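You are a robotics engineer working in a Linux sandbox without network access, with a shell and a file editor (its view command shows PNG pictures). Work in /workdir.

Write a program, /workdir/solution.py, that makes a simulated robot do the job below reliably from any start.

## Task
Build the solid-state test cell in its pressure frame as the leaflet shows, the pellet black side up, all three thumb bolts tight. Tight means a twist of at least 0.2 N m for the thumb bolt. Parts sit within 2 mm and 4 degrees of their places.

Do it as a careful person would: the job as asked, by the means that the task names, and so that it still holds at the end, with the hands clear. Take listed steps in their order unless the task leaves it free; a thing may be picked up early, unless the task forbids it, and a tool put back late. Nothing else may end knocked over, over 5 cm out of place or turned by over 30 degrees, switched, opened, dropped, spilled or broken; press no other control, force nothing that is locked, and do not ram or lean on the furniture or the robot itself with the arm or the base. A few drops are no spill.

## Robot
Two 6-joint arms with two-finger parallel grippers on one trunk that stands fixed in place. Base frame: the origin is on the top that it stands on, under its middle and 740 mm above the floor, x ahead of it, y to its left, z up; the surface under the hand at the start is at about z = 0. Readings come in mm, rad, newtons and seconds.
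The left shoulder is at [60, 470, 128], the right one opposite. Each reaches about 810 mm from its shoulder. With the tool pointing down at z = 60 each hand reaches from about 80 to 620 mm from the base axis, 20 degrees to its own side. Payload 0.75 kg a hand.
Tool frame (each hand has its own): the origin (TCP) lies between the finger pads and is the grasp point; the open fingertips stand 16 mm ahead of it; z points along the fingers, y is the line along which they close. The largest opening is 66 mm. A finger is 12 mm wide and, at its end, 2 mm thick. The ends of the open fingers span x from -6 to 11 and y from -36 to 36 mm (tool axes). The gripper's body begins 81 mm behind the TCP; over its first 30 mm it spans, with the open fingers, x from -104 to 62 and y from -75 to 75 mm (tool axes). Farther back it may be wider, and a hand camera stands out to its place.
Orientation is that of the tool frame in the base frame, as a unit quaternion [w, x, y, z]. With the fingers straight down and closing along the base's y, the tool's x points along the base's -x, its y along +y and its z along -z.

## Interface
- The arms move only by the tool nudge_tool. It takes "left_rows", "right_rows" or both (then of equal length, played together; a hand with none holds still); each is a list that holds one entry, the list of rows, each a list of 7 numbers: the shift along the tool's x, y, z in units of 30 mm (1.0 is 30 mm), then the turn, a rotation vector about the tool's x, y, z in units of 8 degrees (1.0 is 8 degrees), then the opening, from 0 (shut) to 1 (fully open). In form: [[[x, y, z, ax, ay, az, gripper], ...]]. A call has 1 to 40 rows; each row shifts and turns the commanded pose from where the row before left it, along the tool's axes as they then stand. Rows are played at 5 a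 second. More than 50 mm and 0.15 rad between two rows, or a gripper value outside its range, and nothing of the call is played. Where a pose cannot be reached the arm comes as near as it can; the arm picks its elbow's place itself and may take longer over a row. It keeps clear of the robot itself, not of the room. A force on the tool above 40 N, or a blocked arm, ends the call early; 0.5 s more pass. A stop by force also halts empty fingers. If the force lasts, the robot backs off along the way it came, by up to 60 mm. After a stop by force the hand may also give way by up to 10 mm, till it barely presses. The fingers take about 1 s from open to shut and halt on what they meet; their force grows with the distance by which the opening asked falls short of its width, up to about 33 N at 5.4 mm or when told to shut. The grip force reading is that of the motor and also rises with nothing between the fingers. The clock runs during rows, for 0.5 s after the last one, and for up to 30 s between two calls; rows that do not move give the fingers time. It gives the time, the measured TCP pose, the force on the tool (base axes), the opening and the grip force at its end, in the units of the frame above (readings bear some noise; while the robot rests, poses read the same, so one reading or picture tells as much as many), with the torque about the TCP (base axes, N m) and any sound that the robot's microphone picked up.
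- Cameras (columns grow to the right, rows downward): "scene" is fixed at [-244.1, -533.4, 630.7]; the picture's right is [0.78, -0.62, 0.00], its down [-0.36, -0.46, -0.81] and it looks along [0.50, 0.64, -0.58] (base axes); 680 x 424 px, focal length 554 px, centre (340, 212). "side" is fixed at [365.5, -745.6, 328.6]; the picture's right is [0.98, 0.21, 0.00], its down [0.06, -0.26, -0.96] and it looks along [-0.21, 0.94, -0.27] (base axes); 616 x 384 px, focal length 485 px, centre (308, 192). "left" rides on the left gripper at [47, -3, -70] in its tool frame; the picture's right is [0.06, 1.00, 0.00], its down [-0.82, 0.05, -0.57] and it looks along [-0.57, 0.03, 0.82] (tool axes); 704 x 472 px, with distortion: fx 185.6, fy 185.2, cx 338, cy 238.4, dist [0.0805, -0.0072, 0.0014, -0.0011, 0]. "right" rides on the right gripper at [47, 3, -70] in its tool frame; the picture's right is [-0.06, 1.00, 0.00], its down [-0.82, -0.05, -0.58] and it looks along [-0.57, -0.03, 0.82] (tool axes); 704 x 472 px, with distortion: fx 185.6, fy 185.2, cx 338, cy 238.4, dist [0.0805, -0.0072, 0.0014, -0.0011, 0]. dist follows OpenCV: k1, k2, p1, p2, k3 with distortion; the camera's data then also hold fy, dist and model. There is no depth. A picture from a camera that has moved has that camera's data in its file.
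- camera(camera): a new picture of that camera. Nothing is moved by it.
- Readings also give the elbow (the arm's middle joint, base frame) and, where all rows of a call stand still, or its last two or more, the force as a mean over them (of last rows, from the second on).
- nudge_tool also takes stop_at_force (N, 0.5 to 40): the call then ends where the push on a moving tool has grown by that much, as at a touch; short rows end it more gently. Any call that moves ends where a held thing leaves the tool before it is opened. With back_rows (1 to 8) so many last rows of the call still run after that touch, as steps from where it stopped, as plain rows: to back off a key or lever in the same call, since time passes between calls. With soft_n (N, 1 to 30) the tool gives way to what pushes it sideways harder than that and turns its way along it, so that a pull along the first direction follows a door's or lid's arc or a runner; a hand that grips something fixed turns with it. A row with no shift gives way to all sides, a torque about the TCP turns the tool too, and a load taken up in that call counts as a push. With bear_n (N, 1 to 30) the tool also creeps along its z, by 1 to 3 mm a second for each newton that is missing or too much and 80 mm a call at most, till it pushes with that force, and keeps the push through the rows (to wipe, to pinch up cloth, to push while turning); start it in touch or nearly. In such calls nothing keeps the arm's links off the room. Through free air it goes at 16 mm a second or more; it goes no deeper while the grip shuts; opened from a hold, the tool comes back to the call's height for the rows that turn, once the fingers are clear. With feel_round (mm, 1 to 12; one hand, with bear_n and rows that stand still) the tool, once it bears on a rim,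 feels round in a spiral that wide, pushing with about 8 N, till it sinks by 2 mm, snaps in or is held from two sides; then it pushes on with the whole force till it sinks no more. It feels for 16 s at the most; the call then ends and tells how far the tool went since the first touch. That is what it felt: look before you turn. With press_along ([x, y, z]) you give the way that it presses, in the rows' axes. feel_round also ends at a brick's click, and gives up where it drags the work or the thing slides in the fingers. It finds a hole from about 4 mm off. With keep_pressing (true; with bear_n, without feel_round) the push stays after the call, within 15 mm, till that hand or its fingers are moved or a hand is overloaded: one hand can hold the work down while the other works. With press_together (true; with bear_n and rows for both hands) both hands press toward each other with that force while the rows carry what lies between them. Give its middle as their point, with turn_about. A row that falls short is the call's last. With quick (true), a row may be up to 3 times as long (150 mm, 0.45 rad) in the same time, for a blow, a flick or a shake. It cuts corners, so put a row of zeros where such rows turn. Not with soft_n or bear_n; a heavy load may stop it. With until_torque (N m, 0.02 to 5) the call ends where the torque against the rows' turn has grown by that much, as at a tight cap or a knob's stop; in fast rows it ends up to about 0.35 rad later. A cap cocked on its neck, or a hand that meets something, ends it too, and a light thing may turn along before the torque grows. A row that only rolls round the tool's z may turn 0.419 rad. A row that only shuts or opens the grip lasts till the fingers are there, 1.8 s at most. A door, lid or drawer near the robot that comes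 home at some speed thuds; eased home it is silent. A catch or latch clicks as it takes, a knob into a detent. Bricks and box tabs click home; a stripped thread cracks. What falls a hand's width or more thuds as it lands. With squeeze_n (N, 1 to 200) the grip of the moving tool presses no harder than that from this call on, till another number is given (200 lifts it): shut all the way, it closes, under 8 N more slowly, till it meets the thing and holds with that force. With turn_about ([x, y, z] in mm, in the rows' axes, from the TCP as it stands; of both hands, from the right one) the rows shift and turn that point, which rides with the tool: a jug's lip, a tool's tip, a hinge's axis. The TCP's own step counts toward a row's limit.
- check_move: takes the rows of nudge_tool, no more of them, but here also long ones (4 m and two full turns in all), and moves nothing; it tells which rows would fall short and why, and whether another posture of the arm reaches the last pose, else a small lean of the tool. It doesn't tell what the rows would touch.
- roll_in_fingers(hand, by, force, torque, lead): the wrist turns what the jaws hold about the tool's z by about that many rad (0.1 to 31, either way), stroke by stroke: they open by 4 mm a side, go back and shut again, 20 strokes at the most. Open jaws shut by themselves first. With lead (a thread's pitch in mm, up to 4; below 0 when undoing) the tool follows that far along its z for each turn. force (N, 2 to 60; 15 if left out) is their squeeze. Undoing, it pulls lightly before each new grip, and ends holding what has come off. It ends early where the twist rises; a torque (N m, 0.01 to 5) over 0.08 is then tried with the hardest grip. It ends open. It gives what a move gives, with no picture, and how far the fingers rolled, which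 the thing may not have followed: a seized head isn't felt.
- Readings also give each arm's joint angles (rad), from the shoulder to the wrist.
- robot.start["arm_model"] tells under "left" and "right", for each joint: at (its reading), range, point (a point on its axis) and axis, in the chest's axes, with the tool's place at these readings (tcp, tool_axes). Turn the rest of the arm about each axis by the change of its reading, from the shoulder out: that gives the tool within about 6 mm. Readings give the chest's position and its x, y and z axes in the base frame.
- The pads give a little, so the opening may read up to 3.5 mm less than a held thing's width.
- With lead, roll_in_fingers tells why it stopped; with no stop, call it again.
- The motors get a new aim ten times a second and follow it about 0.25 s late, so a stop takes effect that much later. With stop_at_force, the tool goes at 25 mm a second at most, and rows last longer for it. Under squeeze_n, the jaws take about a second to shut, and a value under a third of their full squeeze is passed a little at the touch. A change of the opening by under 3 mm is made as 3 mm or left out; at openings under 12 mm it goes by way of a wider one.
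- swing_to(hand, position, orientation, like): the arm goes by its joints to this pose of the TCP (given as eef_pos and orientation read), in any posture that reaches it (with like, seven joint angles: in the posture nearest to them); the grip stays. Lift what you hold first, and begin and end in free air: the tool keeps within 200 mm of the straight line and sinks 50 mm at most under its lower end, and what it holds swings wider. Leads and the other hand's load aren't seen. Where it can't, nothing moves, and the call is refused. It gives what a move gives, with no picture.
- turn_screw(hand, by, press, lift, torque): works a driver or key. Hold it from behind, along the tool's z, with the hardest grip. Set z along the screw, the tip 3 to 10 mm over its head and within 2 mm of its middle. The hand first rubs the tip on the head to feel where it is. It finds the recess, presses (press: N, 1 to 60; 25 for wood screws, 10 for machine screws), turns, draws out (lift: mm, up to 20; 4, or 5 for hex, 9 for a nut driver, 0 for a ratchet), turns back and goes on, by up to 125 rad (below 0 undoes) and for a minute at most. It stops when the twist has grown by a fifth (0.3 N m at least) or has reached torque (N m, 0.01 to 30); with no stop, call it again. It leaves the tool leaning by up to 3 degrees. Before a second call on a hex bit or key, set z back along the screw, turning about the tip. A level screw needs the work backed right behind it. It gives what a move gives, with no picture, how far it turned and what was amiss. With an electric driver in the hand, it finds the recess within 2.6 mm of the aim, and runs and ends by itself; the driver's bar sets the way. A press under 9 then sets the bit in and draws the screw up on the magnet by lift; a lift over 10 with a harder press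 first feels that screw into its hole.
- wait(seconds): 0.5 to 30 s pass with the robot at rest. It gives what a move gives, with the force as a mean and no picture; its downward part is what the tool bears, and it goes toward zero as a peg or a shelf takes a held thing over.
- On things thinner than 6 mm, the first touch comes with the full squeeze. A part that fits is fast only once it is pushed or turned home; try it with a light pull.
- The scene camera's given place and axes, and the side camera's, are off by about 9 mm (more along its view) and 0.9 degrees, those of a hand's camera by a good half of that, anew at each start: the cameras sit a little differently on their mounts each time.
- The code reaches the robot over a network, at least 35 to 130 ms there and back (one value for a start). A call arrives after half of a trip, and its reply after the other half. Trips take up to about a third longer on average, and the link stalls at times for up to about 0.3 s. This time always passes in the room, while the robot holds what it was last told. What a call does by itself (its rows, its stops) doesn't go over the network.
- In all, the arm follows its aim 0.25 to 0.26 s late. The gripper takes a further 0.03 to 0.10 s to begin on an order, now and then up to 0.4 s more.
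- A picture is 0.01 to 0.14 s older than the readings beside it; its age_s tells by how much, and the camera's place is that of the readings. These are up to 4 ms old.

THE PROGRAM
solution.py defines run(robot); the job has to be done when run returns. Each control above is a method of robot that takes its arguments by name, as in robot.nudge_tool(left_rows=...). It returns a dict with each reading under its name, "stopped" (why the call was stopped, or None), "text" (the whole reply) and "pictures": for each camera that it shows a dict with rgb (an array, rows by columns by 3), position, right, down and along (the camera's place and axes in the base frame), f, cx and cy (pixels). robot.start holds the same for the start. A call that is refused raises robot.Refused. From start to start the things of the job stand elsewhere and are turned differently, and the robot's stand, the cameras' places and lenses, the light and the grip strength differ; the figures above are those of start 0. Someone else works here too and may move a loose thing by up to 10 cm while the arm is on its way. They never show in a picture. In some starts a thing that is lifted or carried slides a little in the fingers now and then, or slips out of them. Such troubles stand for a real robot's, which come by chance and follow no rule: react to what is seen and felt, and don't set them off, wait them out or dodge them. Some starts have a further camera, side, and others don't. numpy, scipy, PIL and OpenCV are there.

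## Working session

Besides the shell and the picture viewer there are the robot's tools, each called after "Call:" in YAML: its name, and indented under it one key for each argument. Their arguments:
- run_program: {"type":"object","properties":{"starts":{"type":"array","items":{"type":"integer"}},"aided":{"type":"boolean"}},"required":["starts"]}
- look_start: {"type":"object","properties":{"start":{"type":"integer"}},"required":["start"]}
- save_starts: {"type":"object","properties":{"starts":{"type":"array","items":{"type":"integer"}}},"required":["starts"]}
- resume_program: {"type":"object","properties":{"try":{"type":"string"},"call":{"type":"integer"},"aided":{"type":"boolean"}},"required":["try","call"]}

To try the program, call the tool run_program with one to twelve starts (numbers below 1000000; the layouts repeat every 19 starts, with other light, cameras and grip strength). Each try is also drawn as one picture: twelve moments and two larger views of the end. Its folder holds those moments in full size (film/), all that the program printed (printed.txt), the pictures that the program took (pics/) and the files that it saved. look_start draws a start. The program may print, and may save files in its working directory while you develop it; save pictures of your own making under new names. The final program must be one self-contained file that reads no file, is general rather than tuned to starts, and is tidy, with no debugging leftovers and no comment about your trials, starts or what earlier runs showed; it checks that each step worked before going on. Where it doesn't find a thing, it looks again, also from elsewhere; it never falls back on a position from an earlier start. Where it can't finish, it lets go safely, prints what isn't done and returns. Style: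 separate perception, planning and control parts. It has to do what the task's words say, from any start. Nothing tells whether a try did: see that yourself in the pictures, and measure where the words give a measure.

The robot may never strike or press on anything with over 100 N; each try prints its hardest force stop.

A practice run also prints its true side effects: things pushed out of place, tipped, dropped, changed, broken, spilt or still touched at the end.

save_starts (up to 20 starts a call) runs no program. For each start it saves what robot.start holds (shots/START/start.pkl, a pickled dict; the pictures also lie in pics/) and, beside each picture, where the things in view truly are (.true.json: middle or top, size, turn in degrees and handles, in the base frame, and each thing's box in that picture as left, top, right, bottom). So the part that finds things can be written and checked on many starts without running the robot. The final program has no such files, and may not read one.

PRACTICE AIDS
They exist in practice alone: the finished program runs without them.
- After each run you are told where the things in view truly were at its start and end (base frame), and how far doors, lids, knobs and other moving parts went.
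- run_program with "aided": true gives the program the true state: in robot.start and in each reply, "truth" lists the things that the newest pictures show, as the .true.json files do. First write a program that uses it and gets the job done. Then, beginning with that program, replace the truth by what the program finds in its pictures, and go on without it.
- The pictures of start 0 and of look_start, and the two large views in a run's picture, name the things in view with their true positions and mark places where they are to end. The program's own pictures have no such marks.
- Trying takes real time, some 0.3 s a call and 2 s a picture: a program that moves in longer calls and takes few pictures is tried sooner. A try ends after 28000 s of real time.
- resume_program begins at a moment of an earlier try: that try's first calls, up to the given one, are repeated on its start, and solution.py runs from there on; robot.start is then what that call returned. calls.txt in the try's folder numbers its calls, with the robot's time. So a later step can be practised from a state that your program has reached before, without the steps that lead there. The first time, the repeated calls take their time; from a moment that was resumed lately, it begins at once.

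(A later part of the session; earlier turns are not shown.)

```bash
cd /workdir; cat src/75_transfers.py
```

```text
@dataclass
class Grip:
    """How an arm takes a thing: as this kind of part, with this yaw and lean."""

    arm: object
    thing: Thing
    kind: Kind
    yaw: float
    lean: float

    def tool(self, place, turned):
        """Fingers that lean far go as deep round a standing part as there is room, so that it can't squirt out."""
        planner, tool = self.arm.planner, gripping(self.kind, place, self.yaw + turned * place.fallen, self.lean)
        if place.fallen or self.lean < 52 * DEG:
            return tool
        cloud = planner.world.cloud([self.thing])
        deeper = (tool.shifted(depth * heading(self.yaw)) for depth in np.arange(1.0, shortfall(self.kind, self.lean) + 3.0))

        def has_room(pose):
            return planner.clearance(pose, spread(self.kind), cloud) > 2.0 and all(
                planner.reaches(end, 0.006) and arm_clearance(planner.kinematics, end, cloud) > 5.0
                for end in (pose, pose.shifted(UP * lift_off(self.kind))))

        return [tool, *takewhile(has_room, deeper)][-1]

    def reaches_on(self, goal):
        """The arm can carry the thing from above where it rests to this pose of the tool."""
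        tool = gripping(self.kind, self.thing.pose, self.yaw, self.lean)
        hold = Hold(self.thing, self.kind, tool.inverse() @ self.thing.pose, 1.0, tool)
        return self.arm.planner.route(tool.shifted(UP * lift_off(self.kind)), goal, self.kind.width, hold) is not None


@dataclass
class Transfer:
    """A part is taken with a grip and set down at a place with another yaw, at the same lean."""

    cost: float
    grip: Grip
    yaw: float
    place: Pose

    def tool(self, place):
        return gripping(self.grip.kind, place, self.yaw, self.grip.lean)


LEANS = np.array([0, 4, -4, 8, -8, 12, -12, 16, -16, 20, -20, 25, -28, 30, -32, 35, -36, 40, 45, 48, 50, 54, 58,
                  61, 63, 65, 66, 67, 68, 69, 70]) * DEG
ACROSS = np.outer([90, 75, 105, 60, 122, 126, 143, 147, 180], [1, -1]).ravel() * DEG      # for parts that have fallen over
OTHER_HOLDS = {SLEEVE: [replace(Kinds.sleeve, tips=tips) for tips in (45.0, 25.0, 8.0)],
               BOLT: [replace(Kinds.bolt, tips=tips, width=6.0) for tips in (88.0, 65.0)]}
HOVER = 18.0


def leans_within(least, most):
    return LEANS[(LEANS > (least - 0.5) * DEG) & (LEANS < (most + 0.5) * DEG)]


def fitting_leans(kind):
    """The leans with which the fingers can put a part into the frame, and the camera can watch that."""
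    return leans_within(*{PELLET: (-12, 12), RING: (-16, 16), SLEEVE: (-20, 50), BOLT: (-8, 50)}.get(kind.shape, (-20, 25)))


def lift_off(kind):
    """How far the hand rises to get its fingers off a part, or the part out of its holder."""
    return max(kind.shape.height - kind.tips + 14.0, 35.0)


def carrying(arm, place):
    """The pose nearest to the tool's own with which the held part lies at a place, set straight as far as the arm reaches."""
    tool, hold, part = arm.tool, arm.hold, arm.tool @ arm.hold.pose
    turn = turn_between(part.R[:, 2], place.R[:, 2])
    if hold.kind is Kinds.plate and place.p[2] > BASE_TOP:
        turn = rot_z(wrap(place.yaw - part.yaw, 120 * DEG)) @ turn
    turns = (rotation(share * rotation_vector(turn)) @ tool.R for share in (1.0, 0.7, 0.4, 0.0))
    poses = [Pose(place.p - axes @ hold.pose.p, axes) for axes in turns]
    return next((pose for pose in poses if arm.planner.reaches(pose, -0.05)), poses[0])


def surroundings(world, thing, point):
    """The cloud of all but a thing and the stack of fitted parts at a point."""
    return world.cloud([thing] + [other for other in world.things if other.fitted and apart(other.pose.p, point) < 5])


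def can_take(arms, world, thing, leans, kind=None):
    kind, cloud = kind or thing.kind, surroundings(world, thing, thing.pose.p)
    return any(arm.planner.grips(kind, thing.pose, lean, lift_off(kind), cloud) for lean in leans for arm in arms)


def plan_transfer(arms, world, thing, place, leans, kind=None):
    """The best way to carry a part to a place in the frame or on the table, or None."""
    kind, best, in_frame = kind or thing.kind, None, place.p[2] > 1.0 and not place.fallen
    at, over = (place.shifted(UP * (height - kind.seat) * in_frame) for height in (kind.release, kind.entry))
    rise = max(over.p[2] - place.p[2] + HOVER, kind.shape.height - kind.tips + 10.0)
    around_part, around_place = surroundings(world, thing, thing.pose.p), surroundings(world, thing, place.p)
    for lean in leans:
        if best is not None and best.cost < 6.0 * abs(lean) and not thing.pose.fallen:
            break
        for arm in arms:
            takes = sorted((cost + thing.distrust(arm, yaw, lean), yaw) for cost, yaw in
                           arm.planner.grips(kind, thing.pose, lean, lift_off(kind), around_part))
            for take_cost, take_yaw in takes if kind is Kinds.plate else takes[:2]:
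                grip, yaws = Grip(arm, thing, kind, take_yaw, lean), None
                if kind is Kinds.plate and in_frame:
                    yaws = take_yaw + place.yaw - thing.pose.yaw + np.array([0, 120, 240]) * DEG
                for put_cost, put_yaw in arm.planner.grips(kind, at, lean, rise, around_place, yaws)[:1]:
                    transfer = Transfer(take_cost + put_cost, grip, put_yaw, place)
                    if (best is None or transfer.cost < best.cost) and grip.reaches_on(transfer.tool(over.shifted(UP * HOVER))):
                        best = transfer
    return best


@contextmanager
def supposing(thing, pose):
    before, thing.pose = thing.pose, pose
    try:
        yield
    finally:
        thing.pose = before


def stopovers(world, thing, rests, goal):
    """Poses on the bare table; those with a short detour and much room come first."""
    taken, found = KDTree(np.vstack([world.cloud([thing]), world.clutter])[:, :2]), []
    for x, y, rest in product(range(80, 425, 25), range(-400, 401, 25), rests):
        pose = rest.shifted([x, y, 0.0])
        room = taken.query(pose.apply(thing.kind.shape.surface)[:, :2])[0].min()
        if room > 15.0 and apart(pose.p, thing.pose.p) > 30.0:
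            found.append((apart(pose.p, thing.pose.p) + 0.3 * apart(pose.p, goal) + 8.0 * max(0.0, 40.0 - room), pose))
    return [pose for _, pose in sorted(found, key=lambda option: option[0])]


def leads_on(arms, world, thing, stopover, place):
    """From a stopover the part can go on to its place, or at least be stood up."""
    kind = thing.kind
    with supposing(thing, stopover):
        if stopover.fallen and kind is not Kinds.bolt:
            return plan_transfer(arms, world, thing, settled(stopover, 0.0), leans_within(-36, 58)) is not None
        return plan_transfer(arms, world, thing, place, fitting_leans(kind) if stopover.fallen else leans_within(-12, 12)) is not None


def askew_holds(thing):
    """A stubby part that lies on its side may also be held across its other widths."""
    points = thing.pose.apply(thing.kind.shape.surface)
    for askew in np.array([90, -90, 60, -60, 120, -120, 30, -30, 150, -150]) * DEG:
        width = np.ptp(points @ heading(thing.pose.yaw + askew + 90 * DEG))
        if thing.kind.shape.height < 40.0 and width < 50.0:
            yield replace(thing.kind, askew=askew, width=width)


def plan_fetch(arms, world, thing, place):
    """A way to put a part down on the table so that it is easier to take: standing, or else lying another way; or None."""
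    shape, pose, choices = thing.kind.shape, thing.pose, []
    if shape is not BOLT:
        choices.append(([Pose(CENTRE, rot_z(pose.yaw))], leans_within(-36, 58) if pose.fallen else leans_within(-20, 70), None))
    if pose.fallen:
        rest = min(shape.rests, key=lambda rest: abs(rest.tilt - min(pose.tilt, 90 * DEG)))
        lying = [Pose(CENTRE, rot_z(yaw * DEG)) @ rest for yaw in range(0, 360, 45)]
        choices += [(lying, ACROSS, kind) for kind in [None] + OTHER_HOLDS.get(shape, [])]
        choices += [(lying, np.array([0, 20, -20, 40]) * DEG, kind) for kind in askew_holds(thing)]
    for rests, leans, kind in choices:
        for stopover in stopovers(world, thing, rests, place.p)[:300] if can_take(arms, world, thing, leans, kind) else ():
            fetch = leads_on(arms, world, thing, stopover, place) and plan_transfer(arms, world, thing, stopover, leans, kind)
            if fetch:
                return fetch
    return None


def plan_next(arms, world, things, place):
    """The next transfer for one of these like parts: to the place, or else to a stopover; or None."""
    def direct(leans):
        plans = [plan_transfer(arms, world, thing, place, leans) for thing in things]
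        return min(filter(None, plans), key=lambda plan: plan.cost, default=None)

    fetches = (plan_fetch(arms, world, thing, place) for thing in things)
    return direct(fitting_leans(things[0].kind)) or next(filter(None, fetches), None) or direct(leans_within(-36, 58))


@dataclass
class Raking:
    """A sleeve is held aslant and set behind a part that no hand can take, to draw it nearer."""

    grip: Grip
    part: Thing
    start: np.ndarray
    slant: float
    yaw: float
    pull: float

    LEAN = 80 * DEG
    HOLDS = ((40, 30), (60, 35), (72, 40), (78, 45), (82, 52), (84, 60))       # the fingertips' place on the sleeve; its slant
    SLACK = 5.0         # between the sleeve and the part, before the pull

    @property
    def catch(self):
        """The round shape that the sleeve pulls at, and the height of the sleeve's lowest point."""
        shape = self.part.kind.shape
        return (shape.knob, PLATE_TOP + 5.5) if shape is PLATE else (shape, 5.5)

    def sleeve(self, point):
        """The sleeve's pose behind the part, when that stands at a point. It steepens as it pulls, which lifts the hand."""
        (shape, level), slant = self.catch, self.slant - 0.2 * DEG * max(0.0, (self.start - point) @ heading(self.yaw))
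        behind = max(outer + (top - level) * np.tan(slant) for _, outer, _, top in shape.tubes) + self.SLACK
        axes = rot_z(self.yaw) @ rot_y(-slant)
        return Pose(at_height(point, level) + behind * heading(self.yaw) + SLEEVE.radius * axes[:, 0], axes)

    def tools(self):
        """The tool above the part, and then along the pull."""
        points = [self.start - pulled * heading(self.yaw) for pulled in np.linspace(0.0, self.pull + self.SLACK, 5)]
        tools = [gripping(self.grip.kind, self.sleeve(point), self.yaw, self.grip.lean) for point in points]
        return [tools[0].shifted(UP * (self.catch[0].height - self.catch[1] + 12.0))] + tools


def draws_clear(arms, world, part, way):
    """Nothing stands in the way of a part that slides along, and it can be taken where it ends."""
    cloud = world.cloud([part])
    low = cloud[cloud[:, 2] < part.kind.shape.height + 5.0]
    if any(part.kind.shape.distance(part.pose.shifted(way * share).local(low)[:, :2]).min() < 8.0 for share in (0.5, 1.0)):
        return False
    with supposing(part, part.pose.shifted(0.8 * way)):
        return can_take(arms, world, part, leans_within(40, 61))


def plan_raking(arms, world, part):
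    """The way to draw a part into reach with the steepest sleeve and the shortest hold on it, or None."""
    sleeves = [sleeve for sleeve in world.unfitted(Kinds.sleeve) if not sleeve.pose.fallen]
    for (tips, slant), arm, sleeve in product(Raking.HOLDS, arms, sleeves):
        kind, lean = replace(Kinds.sleeve, tips=tips, squeeze=200.0), Raking.LEAN - slant * DEG
        cloud, takes = world.cloud([part, sleeve]), arm.planner.grips(kind, sleeve.pose, lean, lift_off(kind), world.cloud([sleeve]))
        for (_, take_yaw), pull, yaw in product(takes[:1], (30.0, 45.0, 60.0, 75.0, 90.0), arm.planner.yaws(7.5)):
            raking = Raking(Grip(arm, sleeve, kind, take_yaw, lean), part, part.pose.p, slant * DEG, yaw, pull)
            if (all(arm.planner.reaches(tool, 0.012) and arm_clearance(arm.kinematics, tool, cloud) > 7 for tool in raking.tools())
                    and draws_clear(arms, world, part, -pull * heading(yaw)) and raking.grip.reaches_on(raking.tools()[0])):
                return raking
    return None


HUB = np.array([0.0, 0.0, 12.0])            # the point of the tool that lies on a turned bolt's axis
BOLT_TIGHT = 9.5                            # height of a tight bolt's tip


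@dataclass
class Strokes:
    """An arm turns a bolt's head from the first yaw down to the last, again and again."""

    arm: object
    bolt: Thing
    lean: float
    first: float
    last: float

    def tool(self, yaw):
        axes = tool_axes(yaw, self.lean)
        height = BOLT_TIGHT + Kinds.bolt.tips + 4.0 * np.cos(self.lean) + 4.5 * np.sin(self.lean)
        return Pose(at_height(self.bolt.pose.p, height) - axes @ HUB, axes)

    def arc(self, start, end):
        return [self.tool(yaw) for yaw in np.linspace(start, end, int(abs(end - start) / 0.125) + 2)[1:]]


def plan_strokes(arms, world, bolt):
    """The widest strokes, with the least lean, that an arm has room for; or None."""
    cloud, twists = world.cloud([bolt]), np.arange(-160, 161, 10) * DEG
    for lean in np.array([0, 8, 15, 20, 25, 30, 35]) * DEG:
        found = []
        for arm in arms:
            planner, probe = arm.planner, Strokes(arm, bolt, lean, 0.0, 0.0)
            yaws = planner.bearing(bolt.pose.p) + twists
            room = [planner.reaches(tool, 0.02) and planner.reaches(tool.shifted(UP * 25), 0.02)
                    and arm_clearance(arm.kinematics, tool, cloud) > 12 and finger_clearance(tool, 38.0, cloud) > 1.5
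                    for tool in map(probe.tool, yaws)]
            for count in range(10, 20 if lean == 0 else 15):
                for i in range(len(yaws) - count + 1):
                    if all(room[i:i + count]):
                        middle = yaws[i:i + count].mean()
                        cost = 10 * planner.strain(probe.tool(middle)) + 0.3 * abs(middle - yaws.mean()) - count
                        found.append((cost, Strokes(arm, bolt, lean, yaws[i + count - 1], yaws[i])))
        if found:
            return min(found, key=lambda option: option[0])[1]
    return None
```

```bash
cd /workdir; cat src/90_job.py
```

```text
# =====================================================================
# Control: handling the parts
# =====================================================================

SEEKING = [(0, 0), (0, 0), (1, 0), (-1, 0), (0, 1), (0, -1), (0, 0), (1.2, 1.2), (-1.2, -1.2), (1.2, -1.2), (-1.2, 1.2),
           (2.4, 0), (-2.4, 0), (0, 2.4), (0, -2.4)]


class Fitter:
    """Takes parts and puts them down, watching each move with the hand's camera."""

    def __init__(self, scout):
        self.scout, self.arms, self.world = scout, scout.arms, scout.world

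    def sight(self, arm, thing, place, reach, height_doubt):
        """Measures a part that is expected at a place. The height found holds the arm's own error there."""
        picture = arm.look()
        fit = see_loose(picture, thing, place, self.world, reach, height_doubt)
        if reach < 5 and (fit.points < 10 or fit.support < 0.4 or (fit.support < 0.6 and apart(fit.pose.p, place.p) > 4.0)):
            return Fit(place)
        if fit.support < 0.4 or (reach > 5 and fit.support < 0.7 and LOOKS[thing.kind.shape].likeness([picture], fit.pose) < 0.15):
            raise Missing(thing)
        thing.pose = Pose(at_height(fit.pose.p, thing.pose.p[2]), fit.pose.R)
        return fit

    def take(self, grip):
        arm, thing, kind = grip.arm, grip.thing, grip.kind
        place = planned = thing.pose

        def tool(height=0.0):
            return grip.tool(place, place.yaw - planned.yaw).shifted(UP * height)

        doubt = 0.3 if kind.thin else 0.7 + 1.5 * yaw_and_lean(tool())[1] ** 2
        gap = tool().apply(FINGER_HULL[:2])[:, 2].min() - floor_under(tool().apply(PINCH), self.world.solids([thing]))
        by_feel = kind.thin or gap < 3.0
        thing.grips_tried.append((arm, grip.yaw, grip.lean))
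        self.scout.visit(arm, [])
        arm.travel(tool(lift_off(kind)))
        place = self.sight(arm, thing, place, 15.0 if thing.holder is None else 8.0, doubt).pose
        arm.set_fingers(spread(kind))
        arm.follow([straight(arm.tool, tool(lift_off(kind))), straight(tool(lift_off(kind)), tool(5.0 if by_feel else 2.0))], 50.0)
        if by_feel:
            place, doubt = thing.pose, 0.3
            place = place.shifted(UP * (arm.feel_floor(tool(-gap)) + max(0.0, 0.4 - gap)))
            arm.glide(tool(0.5))
        arm.settle(tool(0.5), 1.0, tries=4)
        place = self.sight(arm, thing, place, 3.0, doubt).pose
        for tries_left in range(5 * kind.thin, -1, -1):        # the arm wanders a little while the fingers shut
            arm.settle(tool(), 0.7, tries=10 if by_feel else 7, height_tolerance=0.5 if by_feel else 1.3)
            arm.shut_fingers(200.0 if place.fallen else kind.squeeze, kind.shut)
            if not tries_left or (abs(arm.miss(tool(), PINCH)[2]) < 1.0 and not arm.slipped):
                break
            arm.set_fingers(spread(kind))
        fit = self.sight(arm, thing, place, 3.0, min(doubt, 0.7))
        arm.hold = Hold(thing, kind, arm.tool.inverse() @ fit.pose, fit.support, arm.tool)
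        if not arm.gripped:
            arm.hold = None
            raise Missing(thing)
        arm.rise(lift_off(kind))
        if kind.shape is RING:
            self.watch_hold(arm)

    def watch_hold(self, arm):
        """A picture, in which the held part is measured anew. A ring is too soft to be felt in the fingers."""
        picture = arm.look()
        fit = see_held(picture, arm.hold, self.world)
        arm.slipped |= arm.hold.kind.shape is RING and not shows_ring(picture, fit.pose)
        if not arm.gripped:
            raise Trouble("the %s has left the fingers" % arm.hold.kind.name)
        if fit.support > 0.45:
            arm.hold.update(picture.tool.inverse() @ fit.pose)
        return picture

    def watch_from_above(self, arm, over):
        """Measures the part that is held over a place. A bolt is moved aside for that: its tip doesn't show over a hole."""
        hold, pictures = arm.hold, []
        if hold.kind is not Kinds.bolt:
            return self.watch_hold(arm)
        arm.rise(over.p[2] - (arm.tool @ hold.pose).p[2])
        tool = carrying(arm, over)
        for aside in (tool.shifted(side * tool.R[:, 1]) for side in (13.0, -13.0)):
            if yaw_and_lean(tool)[1] > -10 * DEG and arm.planner.reaches(aside):
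                arm.glide(aside)
                pictures.append(self.watch_hold(arm))
        if pictures:
            hold.pose = hold.anchor = see_bolt_tip(pictures, hold.pose)
        arm.glide(carrying(arm, over))
        return pictures[-1] if pictures else self.watch_hold(arm)

    def watch_frame(self, picture, hold=None):
        """The base as this picture has it."""
        base = see_base(picture, self.world, hold)
        if base is not None:
            self.world.move_base(base)
        return base or self.world.base

    def watch_mates(self, picture, base, kind, hold=None):
        """Measures the fitted parts that centre a kind of part anew. False if they don't show."""
        mates = self.world.fitted(*kind.mates)
        if not mates:
            return True
        expected = Pose(mates[0].fitted.p * [0.6, 0.6, 1.0], mates[0].fitted.R)
        fit = see_fitted(picture, mates, base @ expected, self.world, hold, 0.7)
        if fit.support < 0.5 or fit.points < 45:
            return False
        for mate in mates:
            mate.fitted = settled(base.inverse() @ fit.pose, mate.kind.seat)
        return True

    def centred(self, kind, spot):
        """A spot in the frame, moved along with the parts that centre this kind of part."""
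        mates = self.world.fitted(*kind.mates)
        return mates[0].fitted.apply(spot) if mates else spot

    def aim_point(self, picture, hold, spot):
        """Where in this picture the held part has to enter the frame."""
        base = self.watch_frame(picture, hold)
        self.watch_mates(picture, base, hold.kind, hold)
        return base @ Pose(at_height(self.centred(hold.kind, spot), hold.kind.entry))

    def insert(self, transfer, spot):
        arm, thing, kind = transfer.grip.arm, transfer.grip.thing, transfer.grip.kind
        over = self.world.base @ Pose(at_height(spot, kind.entry + HOVER))
        thing.bound_for = spot
        arm.travel(transfer.tool(over))
        entry = self.seek(arm, over, kind.entry - kind.release, lambda picture: self.aim_point(picture, arm.hold, spot))
        self.let_go(arm)
        if not self.check_seat(thing, [arm.look()], self.world.base.local(entry.p)):
            raise Missing(thing)

    def seek(self, arm, over, depth, find_entry):
        """Lowers the held part into its place, trying a little to each side where it stands on a rim."""
        hold, kind = arm.hold, arm.hold.kind
        picture = self.watch_from_above(arm, over)
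        entry = find_entry(picture)
        for count, offset in enumerate(SEEKING):
            if kind is Kinds.bolt and count % 3 == 1:
                entry = find_entry(self.watch_from_above(arm, over))
            tool = carrying(arm, entry.shifted(rot_z(arm.tool.yaw) @ np.r_[offset, 0.0] * kind.play))
            if (entry.inverse() @ tool @ hold.pose).tilt > (5.0 if kind is Kinds.bolt else 2.5) * DEG:
                raise Trouble("the %s hangs askew in the fingers" % kind.name)
            self.feed(arm, tool, depth)
            picture = self.watch_hold(arm)
            entry, part = find_entry(picture), picture.tool @ hold.pose
            is_in = depth + part.p[2] - entry.p[2] < min(3.0, 0.55 * depth)
            if kind is Kinds.upper_ring:        # the fingertips may meet the rim before it has sunk
                is_in = apart(part.p, entry.p) < (1.2 if is_in else 0.6)
            if is_in and (kind is not Kinds.pellet or self.drop_in(arm)):
                return entry
        raise Trouble("the %s won't go in" % kind.name)

    def feed(self, arm, tool, depth):
        """From just above a pose down by depth, or until the held part meets something."""
        point = arm.hold.pose.p
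        arm.rise(tool.apply(point)[2] + 2.0 - lowest(arm.hold.kind.shape, arm.tool @ arm.hold.pose))
        arm.glide(tool.shifted(UP * 3.0), 30.0)
        arm.settle(tool.shifted(UP * 2.5), 0.5 * arm.hold.kind.play, point)
        if depth > 14.0:
            mouth = 8.0 if depth < 40.0 else 18.0
            if arm.lower(tool.shifted(-UP * mouth), point) > 2.0:
                return
            if depth > 40.0:
                arm.glide(tool.shifted(-UP * (depth - 10.0)), 30.0)
            if arm.lower(tool.shifted(-UP * (depth - 4.0)), point, 2.5) > 2.0:
                return
        arm.lower(tool.shifted(-UP * (depth + 2.5 * (arm.hold.kind is not Kinds.pellet))), point)

    def drop_in(self, arm):
        """Lets the pellet fall down the bore, and feels for it. The fingertips have no more room there."""
        arm.relax()
        arm.set_fingers(arm.opening + 3.4)
        arm.shut_fingers(arm.hold.kind.squeeze)
        return not arm.gripped

    def let_go(self, arm):
        thing, kind = arm.hold.thing, arm.hold.kind
        thing.pose, thing.holder, thing.grips_tried = settled(arm.tool @ arm.hold.pose), None, []
        if arm.gripped:
            arm.relax()
            arm.set_fingers(kind.width + 10.0)
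        arm.hold = None
        arm.rise(lift_off(kind))
        arm.set_fingers(OPEN)

    def check_seat(self, thing, pictures, place):
        """True if the part sits at its place in the frame; looks from elsewhere too, if these pictures leave a doubt."""
        before, thing.fitted = thing.pose, Pose(at_height(place, thing.kind.seat))
        self.world.move_base(self.world.base)
        if not any(self.seated(picture, thing) for picture in pictures):
            seen = [self.seated(picture, thing) for picture in self.scout.look_round(thing.pose.p, 170.0, 3)]
            if sum(seen) <= len(seen) / 2:
                thing.pose, thing.fitted = before, None
        return thing.fitted is not None

    def seated(self, picture, thing):
        base = self.watch_frame(picture)
        mates_show = self.watch_mates(picture, base, thing.kind)
        if thing.kind is Kinds.pellet:
            return mates_show and shows_pellet(picture, base.apply(at_height(self.centred(thing.kind, CENTRE), Kinds.brass_piston.seat)))
        fit = see_fitted(picture, [thing], base @ thing.fitted, self.world, None, 2.0)
        found = base.inverse() @ fit.pose
        if (fit.support < 0.45 or apart(found.p, self.centred(thing.kind, thing.bound_for)) > 1.4 + thing.kind.play
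                or found.tilt > 4 * DEG or (thing.kind.shape is RING and not shows_ring(picture, fit.pose))):
            return False
        thing.fitted = settled(found, thing.kind.seat)
        return True

    def missing_sleeves(self):
        """The fitted sleeves that views from the side show to be gone."""
        world, supports = self.world, {sleeve: [] for sleeve in self.world.fitted(SLEEVE)}
        for picture in self.scout.look_round(at_height(world.base.p, 60.0), 210.0, 3, (35, 50)):
            base = self.watch_frame(picture)
            for sleeve, found in supports.items():
                fit = see_fitted(picture, [sleeve], base @ sleeve.fitted, world, None, 2.0)
                found += [fit.support] * (fit.points >= 25)
        return [sleeve for sleeve, found in supports.items() if max(found, default=1.0) < 0.4]

    def set_down(self, arm, place, tool, depth=0.0):
        """Puts the held part down outside the frame, with about this pose of the tool; it sinks by depth into a holder."""
        hold, entry = arm.hold, place.shifted(UP * depth)
        arm.travel(tool.shifted(UP * (depth + HOVER)))
        if depth:
            self.seek(arm, entry.shifted(UP * HOVER), depth, lambda picture: entry)
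        else:
            self.watch_hold(arm)
            arm.feel_floor(carrying(arm, entry), hold.pose.p)
        self.let_go(arm)
        hold.thing.pose = Pose(at_height(hold.thing.pose.p, place.p[2]), place.R if place.fallen else hold.thing.pose.R)

    def put_down(self, arm):
        """Sets the held part down on whatever lies under it."""
        hold, part = arm.hold, arm.tool @ arm.hold.pose
        height = lowest(hold.kind.shape, part) - floor_under(part.p, self.world.solids([hold.thing]))
        arm.feel_floor(arm.tool.shifted(-UP * max(height, 0.0)), hold.pose.p)
        self.let_go(arm)

    def put_back(self, arm):
        """Takes the held part back to where it came from, or sets it down after that has failed twice."""
        hold, thing, holder, tried = arm.hold, arm.hold.thing, arm.hold.thing.holder, arm.hold.thing.grips_tried
        hold.returns += 1
        if hold.returns > 2:
            return self.put_down(arm)
        over_frame = BASE.distance(self.world.base.local((arm.tool @ hold.pose).p)[None, :2])[0] < 0
        arm.rise(max(thing.kind.entry + HOVER - (arm.tool @ hold.pose).p[2], 5.0) if over_frame else 15.0)
        self.set_down(arm, thing.pose, hold.taken_at, RACK.height - thing.pose.p[2] if holder is RACK else 0.0)
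        thing.holder, thing.bound_for, thing.grips_tried = holder, None, tried

    def rake(self, raking):
        """Draws a part nearer in short pulls, so that it doesn't drift aside, and puts the sleeve back."""
        arm, part, away = raking.grip.arm, raking.part, heading(raking.yaw)
        (above, low), goal = raking.tools()[:2], raking.start - raking.pull * away

        def behind(shift):
            return carrying(arm, raking.sleeve(part.pose.p + shift))

        self.take(raking.grip)
        arm.travel(above)
        self.watch_hold(arm)
        for farther in (0.0, 4.0, 8.0):
            arm.glide(behind(farther * away).shifted(above.p - low.p))
            if arm.lower(behind(farther * away), arm.hold.pose.p, 2.5) < 2.0:
                break
            arm.rise(10.0)
        for _ in range(int(raking.pull / 25.0) + 2):
            fit = see_loose(self.watch_hold(arm), part, part.pose, self.world, 9.0, 1.5)
            part.pose = settled(fit.pose, 0.0) if fit.support > 0.5 else part.pose
            pull = min((part.pose.p - goal) @ away, 25.0)
            if pull < 4.0:
                break
            arm.glide(behind(CENTRE))
            arm.glide(behind(-(pull + raking.SLACK) * away), 20.0)
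            part.pose, part.grips_tried = part.pose.shifted(-pull * away), []
            arm.glide(behind(CENTRE))
        arm.rise(above.p[2] - low.p[2])
        self.put_back(arm)


class Turner:
    """Runs a bolt down stroke by stroke, then tightens it."""

    SNUG, TIGHT, PLENTY = 0.12, 0.31, 0.38      # N m; the reading holds some friction beside the bolt's 0.2

    def __init__(self, fitter, strokes):
        self.fitter, self.world = fitter, fitter.world
        self.strokes, self.arm, self.bolt = strokes, strokes.arm, strokes.bolt

    def tighten(self):
        arm, strokes = self.arm, self.strokes
        self.fitter.scout.visit(arm, [])
        arm.travel(strokes.tool(strokes.first).shifted(UP * 25))
        self.watch()
        arm.set_fingers(38.0)
        arm.glide(strokes.tool(strokes.first).shifted(UP * 1.5))
        for count in range(int(60.0 / (strokes.first - strokes.last))):
            self.take_hold(10.0, watch=count % 4 == 0)
            snug = arm.turn(strokes.arc(strokes.first, strokes.last), self.SNUG)
            self.go_back()
            if snug and self.torque_up():
                break
        else:
            raise Trouble("a thumb bolt turns but doesn't get tight")
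        arm.set_fingers(44.0)
        arm.rise(25.0)
        arm.set_fingers(OPEN)
        if self.watch() > BOLT_TIGHT + 2.5:
            raise Trouble("a thumb bolt is tight before it is down")

    def watch(self):
        """Measures the bolt's head anew; returns the height of its tip."""
        picture = self.arm.look()
        base = self.fitter.watch_frame(picture)
        fit = fit_pose(picture, BOLT, self.bolt.pose, [1.0, 1.0, 2.5, 0.002, 0.002, 0.001], 4.0,
                       self.world.blockers(self.bolt.pose.p, [self.bolt]))
        if fit.support > 0.5:
            self.bolt.pose = fit.pose
            self.bolt.fitted = Pose(at_height(self.bolt.fitted.p, base.local(fit.pose.p)[2]))
        return self.bolt.fitted.p[2]

    def take_hold(self, squeeze, watch):
        arm, strokes = self.arm, self.strokes
        if watch:
            self.watch()
        arm.settle(strokes.tool(strokes.first), 0.8, HUB, 4)
        arm.shut_fingers(squeeze)
        if not -4.0 < arm.opening - Kinds.bolt.width < 1.5:
            raise Trouble("the fingers have missed a thumb bolt's head")

    def go_back(self):
        arm, strokes = self.arm, self.strokes
        arm.set_fingers(36.0)
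        if strokes.lean:
            yaw = strokes.first + wrap(arm.tool.yaw - strokes.first)
            arm.follow([strokes.arc(yaw, strokes.first)], 170.0)
        else:
            arm.step(strokes.tool(strokes.first), HUB, learn=False)

    def torque_up(self):
        """Turns on in short steps with a hard grip. True once the twist is high enough."""
        arm, strokes, yaw, twist = self.arm, self.strokes, self.strokes.first, 0.0
        self.take_hold(200.0, watch=True)
        while twist < self.PLENTY and yaw > strokes.first - 0.5:
            yaw -= 0.03
            arm.step(strokes.tool(yaw), HUB, 4.0, learn=False)
            twist = max(twist, arm.reading("moment")[2])
        arm.relax()
        if twist < self.TIGHT:
            self.go_back()
        return twist >= self.TIGHT


# =====================================================================
# The job
# =====================================================================

class Job:
    TRIES = 9

    def __init__(self, robot):
        self.world, link = World(), Link(robot)
        self.arms = [Arm(link, side, self.world) for side in ("left", "right")]
        self.scout = Scout(self.arms, self.world)
        self.fitter = Fitter(self.scout)
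        self.to_fit, self.to_tighten, self.setbacks = list(LEAFLET_STEPS), len(BOLT_PLACES), 0

    def build(self):
        self.scout.survey()
        self.put_far_places_first()
        while self.to_fit:
            kind, spot = self.to_fit[0]
            self.persist(self.fit, kind, spot)
            del self.to_fit[0]
            print("fitted:", kind.name)
            if kind is Kinds.plate:
                self.persist(self.review_sleeves)
        for bolt in self.world.fitted(BOLT):
            self.persist(self.tighten, bolt)
            self.to_tighten -= 1
            print("tight: thumb bolt")
        make_room(self.arms)

    def put_far_places_first(self):
        """The places farthest from the rack get the first choice of sleeves and bolts."""
        rack, kinds = self.world.base.local(self.world.fixtures[RACK].p), [kind for kind, _ in self.to_fit]
        self.to_fit.sort(key=lambda step: (kinds.index(step[0]), -apart(step[1], rack)))

    def persist(self, step, *arguments):
        """Repeats a step, setting things right in between, until it tells that it is done."""
        trouble = None
        for _ in range(self.TRIES):
            try:
                if trouble is not None:
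                    trouble, last = None, trouble
                    self.recover(last)
                if step(*arguments):
                    return
            except Trouble as new:
                trouble = new
                print("trouble:", trouble)
        raise trouble or Trouble("a step doesn't come to an end")

    def fit(self, kind, spot):
        """Fits a part, or first brings it to where it is easier to take. True once it is fitted."""
        world, place = self.world, self.world.base @ Pose(at_height(spot, kind.seat))
        if any(thing.kind is kind and apart(thing.fitted.p, spot) < 10 for thing in world.fitted(kind.shape)):
            return True
        things = world.unfitted(kind)
        if not things:
            raise Trouble("no %s was found" % kind.name)
        plates = world.unfitted(Kinds.plate) if kind is Kinds.sleeve else []        # raking it in takes a spare sleeve
        if any(map(self.take_off, plates)) or any(map(self.rake_in, plates + things)):
            return False
        groups = [[thing for thing in things if thing.pose.fallen == fallen] for fallen in (True, False)]
        transfer = next(filter(None, (plan_next(self.arms, world, group, place) for group in groups if group)), None)
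        if transfer is None:
            raise Trouble("no arm can bring the %s to its place" % kind.name)
        if transfer.place is not place:
            self.carry_aside(transfer)
            return False
        self.fitter.take(transfer.grip)
        self.fitter.insert(transfer, spot)
        return True

    def review_sleeves(self):
        """If the plate has swept a sleeve off, both count as not fitted."""
        gone = self.fitter.missing_sleeves()
        if gone:
            self.to_fit[:0] = [(Kinds.sleeve, sleeve.bound_for) for sleeve in gone] + [(Kinds.plate, CENTRE)]
            self.setbacks += 1
            for thing in gone + self.world.fitted(PLATE):
                thing.fitted = thing.bound_for = None
        return True

    def take_off(self, plate):
        """Puts the plate back on the table if it lies on the cell. True if that was done."""
        if plate.pose.p[2] < Kinds.cap.seat:
            return False
        fetch = plan_fetch(self.arms, self.world, plate, self.world.base @ Pose(UP * Kinds.plate.seat))
        if fetch is None or self.setbacks > 2:
            raise Trouble("a spacer sleeve has fallen from under the plate")
        self.carry_aside(fetch)
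        return True

    def carry_aside(self, transfer):
        self.fitter.take(transfer.grip)
        self.fitter.set_down(transfer.grip.arm, transfer.place, transfer.tool(transfer.place))

    def rake_in(self, part):
        """Draws a loose part nearer if no hand gets hold of it where it stands. True if that was done."""
        most = 70 if len(part.grips_tried) < 3 else 58
        if part.kind not in LOOSE or part.pose.fallen or can_take(self.arms, self.world, part, leans_within(-20, most)):
            return False
        raking = plan_raking(self.arms, self.world, part)
        if raking is not None:
            self.fitter.rake(raking)
        return raking is not None

    def tighten(self, bolt):
        strokes = plan_strokes(self.arms, self.world, bolt)
        if strokes is None:
            raise Trouble("no arm has room to turn a thumb bolt")
        Turner(self.fitter, strokes).tighten()
        return True

    def recover(self, trouble):
        for thing, point in self.free_hands():
            at_place = thing.bound_for is not None and apart(self.world.base.local(point), thing.bound_for) < 25.0
            if not (at_place and self.fitter.check_seat(thing, [], thing.bound_for)):
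                thing.bound_for = None
                self.scout.find(thing, point)
        if isinstance(trouble, Missing) and trouble.what is BASE:
            self.scout.find_base()
        elif isinstance(trouble, Missing):
            trouble.what.bound_for = None
            self.scout.find(trouble.what, trouble.what.pose.p)

    def free_hands(self):
        """Puts back what the hands hold and lifts them clear. Returns the parts that have slipped out, and where."""
        lost = []
        for arm in self.arms:
            arm.relax()
            if arm.gripped:
                self.fitter.put_back(arm)
            elif arm.hold is not None:
                lost.append((arm.hold.thing, arm.tool.apply(PINCH)))
                arm.hold = None
            if arm.tool.p[2] < 190.0:
                arm.set_fingers(min(arm.opening + 10.0, OPEN))
                arm.rise(35.0)
        return lost

    def give_up(self, trouble):
        for _ in range(4):
            try:
                self.free_hands()
                make_room(self.arms)
                break
            except Trouble as further:
                print("trouble:", further)
        undone = ["fit the " + kind.name for kind, _ in self.to_fit] + ["tighten a thumb bolt"] * self.to_tighten
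        print("Stopped because %s. Not done: %s." % (trouble, ", ".join(undone) or "clear the hands"))


def run(robot):
    job = Job(robot)
    try:
        job.build()
    except Trouble as trouble:
        job.give_up(trouble)
```

```bash
cd /workdir; cat src/80_control.py src/20_kinematics.py
```

```text
# =====================================================================
# Control: moving the soft arms
# =====================================================================

class Link:
    """The robot and its latest readings."""

    def __init__(self, robot):
        self.robot, self.readings = robot, robot.start

    def call(self, name, **arguments):
        try:
            reply = getattr(self.robot, name)(**arguments)
        except self.robot.Refused as refusal:
            raise Trouble("%s was refused: %s" % (name, refusal))
        if "left_eef_pos" in reply:
            self.readings = reply
        return reply


class Arm:
    """Each joint rests anywhere within a friction band about its aim, so the aim is set off to make up for it."""

    SAG = np.array([0.0, -1.88, -1.8, -9.0, -7.0, 0.0]) * TICK          # per N m of the arm's weight
    BAND = np.array([2.8, 2.2, 4.4, 0.6, 0.2, 2.2]) * TICK
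    LEARNING = np.array([0.4, 0.4, 0.4, 0.2, 0.2, 0.3])
    STUCK = np.array([1.5, 0.9, 1.3, 0.0, 0.0, 3.0]) * TICK               # a joint this near is left alone

    def __init__(self, link, side, world):
        self.link, self.side, start = link, side, link.readings
        self.kinematics = Kinematics(start["arm_model"][side], np.array(start["chest position"]))
        mount = self.kinematics.forward(self.angles).inverse() @ camera_pose(start["pictures"][side])
        self.calibration = Calibration(self.kinematics, mount)
        self.planner = Planner(self.calibration, world)
        world.add_arm(self.kinematics.shoulder)
        self.aimed, self.bias = self.angles, np.zeros(6)
        self.grip, self.hold, self.slipped = OPEN, None, False

    def reading(self, name):
        return self.link.readings[self.side + "_" + name]

    @property
    def angles(self):
        """The joint readings, refined by the finer reading of the TCP."""
        a = np.array(self.reading("joint angles"))[JOINTS] * self.kinematics.signs
        tcp = self.kinematics.forward(a).p
        slopes = self.kinematics.jacobian(a, tcp)[:3]
        return a + slopes.T @ np.linalg.solve(slopes @ slopes.T + 400.0 ** 2 * np.eye(3), self.reading("eef_pos") - tcp)

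    @property
    def tool(self):
        return self.calibration.tool(self.angles)

    @property
    def opening(self):
        return self.reading("opening")

    def look(self):
        data = self.link.call("camera", camera=self.side)["pictures"][self.side]
        picture = Picture(data, self.angles, self.tool, self.calibration.mount, self.opening)
        picture.mask_fingers()
        return picture

    def aim(self, goal, way):
        """The aim that brings the joints to goal when they come the given way (-1 to 1 each)."""
        weight = self.kinematics.weight_torque(goal)
        band = self.BAND + [0.0, 0.8 * TICK * abs(weight[1]), 0.0, 0.0, 0.0, 0.0]
        aim = goal + self.SAG * weight + band * way + self.bias
        aim[0] = np.clip(aim[0], self.kinematics.low[0], self.kinematics.high[0])
        return aim

    def joints_for(self, tool):
        goal = self.calibration.angles_for(tool)
        if goal[2] < self.kinematics.low[2] - 0.04:
            raise Trouble("a pose is out of the %s arm's reach" % self.side)
        return goal

    def swing(self, aim):
        pose = self.kinematics.forward(aim)
        try:
            reply = self.link.call("swing_to", hand=self.side, position=pose.p.tolist(),
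                                   orientation=np.roll(Rotation.from_matrix(pose.R).as_quat(), 1).tolist(),
                                   like=np.insert(aim * self.kinematics.signs, 2, 0.0).tolist())
        except Trouble:
            return self.play(np.linspace(self.aimed, aim, int(np.abs(aim - self.aimed).max() / 0.05) + 2)[1:])
        self.aimed = aim
        self.check(reply)

    def play(self, aims, **options):
        for first in range(0, len(aims), 40):
            rows, pose = [], self.kinematics.forward(self.aimed)
            for aim in aims[first:first + 40]:
                step = pose.inverse() @ self.kinematics.forward(aim)
                rows.append(np.r_[step.p / 30, rotation_vector(step.R) / (8 * DEG), self.grip / OPEN].tolist())
                pose, self.aimed = pose @ step, aim
            self.check(self.link.call("nudge_tool", **{self.side + "_rows": [rows]}, **options))

    def check(self, reply):
        if reply["stopped"] or "out of reach" in reply["text"]:
            self.aimed = self.aim(self.angles, 0.0)
            self.slipped |= "left the tool" in (reply["stopped"] or "")
            raise Trouble("the %s arm was stopped: %s" % (self.side, reply["stopped"] or "out of reach"))

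    def paced(self, path, speed):
        """Joint angles for each row along a path of joint angles, starting and ending gently."""
        poses = [self.kinematics.forward(a) for a in path]
        changes = np.array([a.change_to(b) for a, b in zip(poses, poses[1:])])
        lengths = np.max([np.linalg.norm(changes[:, :3], axis=1), 250 * np.linalg.norm(changes[:, 3:], axis=1),
                          250 * np.abs(np.diff(path, axis=0)).max(axis=1)], axis=0)
        marks = np.r_[0.0, np.cumsum(lengths + 1e-6)]
        steps = np.ones(1) * speed / 5 * 0.35
        while steps.sum() < marks[-1]:
            count = np.arange(len(steps) + 1)
            steps = speed / 5 * np.minimum(0.35 * (1 + np.minimum(count, count[::-1])), 1.0)
        places = np.cumsum(steps) / steps.sum() * marks[-1]
        return np.array([np.interp(places, marks, joint) for joint in np.transpose(path)]).T

    def follow(self, legs, speed):
        """Along legs of tool poses, at speed mm a second."""
        goals = [self.angles]
        for leg in legs:
            goals += list(self.paced([goals[-1]] + [self.joints_for(tool) for tool in leg], speed))
        aims = [self.aim(goal, np.clip((goal - before) / TICK, -1, 1)) for before, goal in zip(goals, goals[1:])]
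        self.play(aims)
        self.swing(aims[-1])

    def travel(self, goal):
        legs = self.planner.route(self.tool, goal, self.opening, self.hold)
        if legs is None:
            raise Trouble("no clear way for the %s arm" % self.side)
        if legs:
            self.follow(legs, 150.0 if self.hold is None else 120.0)

    def glide(self, goal, speed=50.0):
        self.follow([straight(self.tool, goal)], speed)

    def rise(self, height):
        """Straight up, as far as the arm reaches."""
        way = list(takewhile(lambda tool: self.planner.reaches(tool, -0.05), straight(self.tool, self.tool.shifted(UP * height), 3.0)))
        if way and height > 0.5:
            self.follow([way], 50.0)

    def relax(self):
        """Stops pressing on whatever the hand touches."""
        self.swing(self.aim(self.angles, 0.0))

    def step(self, tool, point=PINCH, press=0.0, learn=True):
        """One short move that brings a point of the tool to where that pose has it, pressing down with press N.

        The wrist, which has little friction, makes up for the joints that are left alone."""
        goal, now = self.joints_for(tool), self.angles
        slopes = self.kinematics.jacobian(goal, tool.apply(point))[:3]
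        way = np.sign(goal - now) * (np.abs(goal - now) > self.STUCK)
        left = (goal - now) * (way == 0)
        goal -= left
        wrist = slopes[:, 3:5]
        goal[3:5] += np.linalg.solve(wrist.T @ wrist + 40.0 ** 2 * np.eye(2), wrist.T @ (slopes @ left))
        torque = -1e-3 * press * slopes[2]
        if press:
            way[1:3] = np.sign(torque[1:3])
        self.swing(self.aim(goal, way) - self.SAG * torque)
        if learn:
            change = self.LEARNING * np.abs(way) * np.clip(goal - self.angles, -4 * TICK, 4 * TICK)
            self.bias = np.clip(self.bias + change, -6 * TICK, 6 * TICK)

    def miss(self, tool, point):
        return self.tool.apply(point) - tool.apply(point)

    def settle(self, tool, tolerance, point=PINCH, tries=7, height_tolerance=1.3):
        """Corrects until the given point of the tool is where that pose has it."""
        for _ in range(tries):
            miss = self.miss(tool, point)
            if np.hypot(miss[0], miss[1]) < tolerance and abs(miss[2]) < height_tolerance:
                return
            if np.linalg.norm(miss) > 12.0 or self.reading("force")[2] > 12.0:
                raise Trouble("the %s hand is held back by something" % self.side)
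            self.step(tool, point)

    def lower(self, tool, point, stride=1.3):
        """Down to a pose in short steps, or until something bears the hand. Returns the height that is left."""
        pressing, free = 0.0, [0.5]
        while True:
            height, force = self.miss(tool, point)[2], self.reading("force")[2]
            if height < 0.4 or pressing > 10.0 or (pressing >= 3.0 and force - np.median(free) > 3.5):
                return height
            drop = min(stride, height) if not pressing else 0.3
            self.step(tool.shifted(UP * (height - drop)), point, pressing, learn=False)
            sunk = height - self.miss(tool, point)[2]
            if sunk < 0.45:
                pressing += 1.5
            else:
                pressing = max(0.0, pressing - 1.5 * sunk)
                free.append(self.reading("force")[2])

    def feel_floor(self, tool, point=PINCH):
        """Down till the hand is borne, as expected at this pose. Returns how much higher it was."""
        self.glide(tool.shifted(UP * 5.0))
        return self.lower(tool.shifted(-UP * 6.0), point) - 6.0

    def set_fingers(self, opening):
        self.grip = float(np.clip(opening, 0.0, OPEN))
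        self.play([self.aimed] * 2, squeeze_n=200.0)

    def shut_fingers(self, squeeze, opening=0.0):
        """With so many N, or else just to an opening. A part that gets away meanwhile counts as slipped."""
        self.grip, self.slipped = opening, False
        try:
            self.play([self.aimed] * 6, squeeze_n=200.0 if opening else squeeze)
        except Trouble:
            if not self.slipped:
                raise
            self.relax()

    @property
    def gripped(self):
        """The fingers stand as wide as the held part."""
        return self.hold is not None and not self.slipped and -4.0 < self.opening - self.hold.kind.width < 1.5

    def turn(self, way, torque):
        """Along tool poses about an upright axis. True if a twist of this many N m ended it."""
        goals = [self.joints_for(tool) for tool in way]
        aims = [self.aim(goal, np.clip((goal - before) / TICK, -1, 1)) for before, goal in zip([self.angles] + goals, goals)]
        try:
            self.play(aims, until_torque=torque)
        except Trouble:
            if "torque" not in (self.link.readings["stopped"] or ""):
                raise
            return True
        if abs(wrap(self.tool.yaw - way[-1].yaw)) < 0.15:
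            return False
        self.relax()
        return True


# =====================================================================
# Arm model
# =====================================================================

JOINTS = [0, 1, 3, 4, 5, 6]                 # the moving entries of the seven joint readings
TICK = 2 * np.pi / 4096                     # one encoder step
TURN_INWARD, TURN_OUTWARD = 76.0 * DEG, 64.0 * DEG   # beyond these the arm meets its own base


class Kinematics:
    """Closed-form model of one arm. Angles turn about z, y, y, z, y, z from the shoulder out."""

    def __init__(self, model, chest):
        at, axes, points = (np.array(model[key])[JOINTS] for key in ("at", "axis", "point"))
        self.signs, frame, frames = np.ones(6), np.eye(3), []
        for i, turn in enumerate((rot_z, rot_y, rot_y, rot_z, rot_y, rot_z)):
            self.signs[i] = np.sign(axes[i] @ frame[:, 2 if turn is rot_z else 1])
            frame = frame @ turn(self.signs[i] * at[i])
            frames.append(frame)
        self.shoulder = points[1] + chest
        self.upper = frames[1].T @ (points[2] - points[1]) * [1, 0, 1]
        self.fore = np.linalg.norm(points[4] - points[2])
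        self.hand = np.linalg.norm(np.array(model["tcp"]) - points[4])
        limits = np.sort(np.array(model["range"])[JOINTS] * self.signs[:, None], axis=1)
        limits[0] = (-TURN_INWARD, TURN_OUTWARD) if self.shoulder[1] > 0 else (-TURN_OUTWARD, TURN_INWARD)
        self.low, self.high = limits.T
        self.kink = np.arctan2(self.upper[0], self.upper[2])
        self.low[2] = self.kink + 0.14          # short of the stretched elbow

    def chain(self, a):
        """Elbow, wrist centre, the six joint axes and the tool's pose."""
        plane = rot_z(a[0])
        fore = plane @ rot_y(a[1] + a[2])
        rolled = fore @ rot_z(a[3])
        tool = rolled @ rot_y(a[4]) @ rot_z(a[5])
        elbow = self.shoulder + plane @ rot_y(a[1]) @ self.upper
        wrist = elbow + self.fore * fore[:, 2]
        axes = np.array([UP, plane[:, 1], plane[:, 1], fore[:, 2], rolled[:, 1], tool[:, 2]])
        return elbow, wrist, axes, Pose(wrist + self.hand * tool[:, 2], tool)

    def forward(self, a):
        return self.chain(a)[3]

    def jacobian(self, a, point):
        """Shift of a point carried by the tool, and the tool's turn, for each joint."""
        elbow, wrist, axes, _ = self.chain(a)
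        pivots = np.array([self.shoulder, self.shoulder, elbow, wrist, wrist, wrist])
        return np.vstack([np.cross(axes, point - pivots).T, axes.T])

    def weight_torque(self, a):
        """Torque of the arm's own weight about each joint, in N m."""
        elbow, wrist, axes, tool = self.chain(a)
        masses = ((1, 0.8, 0.3 * self.shoulder + 0.7 * elbow), (2, 0.75, 0.4 * elbow + 0.6 * wrist),
                  (5, 0.75, tool.apply([-8.0, 0.0, -115.0])))
        pivots = np.array([self.shoulder, self.shoulder, elbow, wrist, wrist, wrist])
        torque = np.zeros(6)
        for link, mass, centre in masses:
            arm = centre - pivots[:link + 1]
            torque[:link + 1] += 9.81e-3 * mass * (axes[:link + 1, 1] * arm[:, 0] - axes[:link + 1, 0] * arm[:, 1])
        return torque

    def inverse(self, pose):
        """Joint angles with the elbow up; with the elbow stretched where the arm is too short."""
        x, y, z = pose.p - self.hand * pose.R[:, 2] - self.shoulder
        reach, upper = np.sqrt(x * x + y * y + z * z), np.hypot(self.upper[0], self.upper[2])
        bend = np.arccos(np.clip((reach ** 2 - upper ** 2 - self.fore ** 2) / (2 * upper * self.fore), -1.0, 1.0))
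        rise = np.arctan2(self.fore * np.sin(bend), upper + self.fore * np.cos(bend))
        a0, a1, a2 = np.arctan2(y, x), np.arctan2(np.hypot(x, y), z) - rise - self.kink, bend + self.kink
        M = rot_y(a1 + a2).T @ rot_z(a0).T @ pose.R
        return np.array([a0, a1, a2, np.arctan2(M[1, 2], M[0, 2]), np.arccos(np.clip(M[2, 2], -1, 1)),
                         np.arctan2(M[2, 1], -M[2, 0])])

    def allows(self, a, margin=0.0):
        """Within the joint ranges and clear of the straight wrist."""
        slack = margin + np.array([0.0, 0.03, 0.03, 0.05, 0.05, 0.05])
        return a[4] > 0.3 and bool(np.all(a >= self.low + slack) and np.all(a <= self.high - slack))
```

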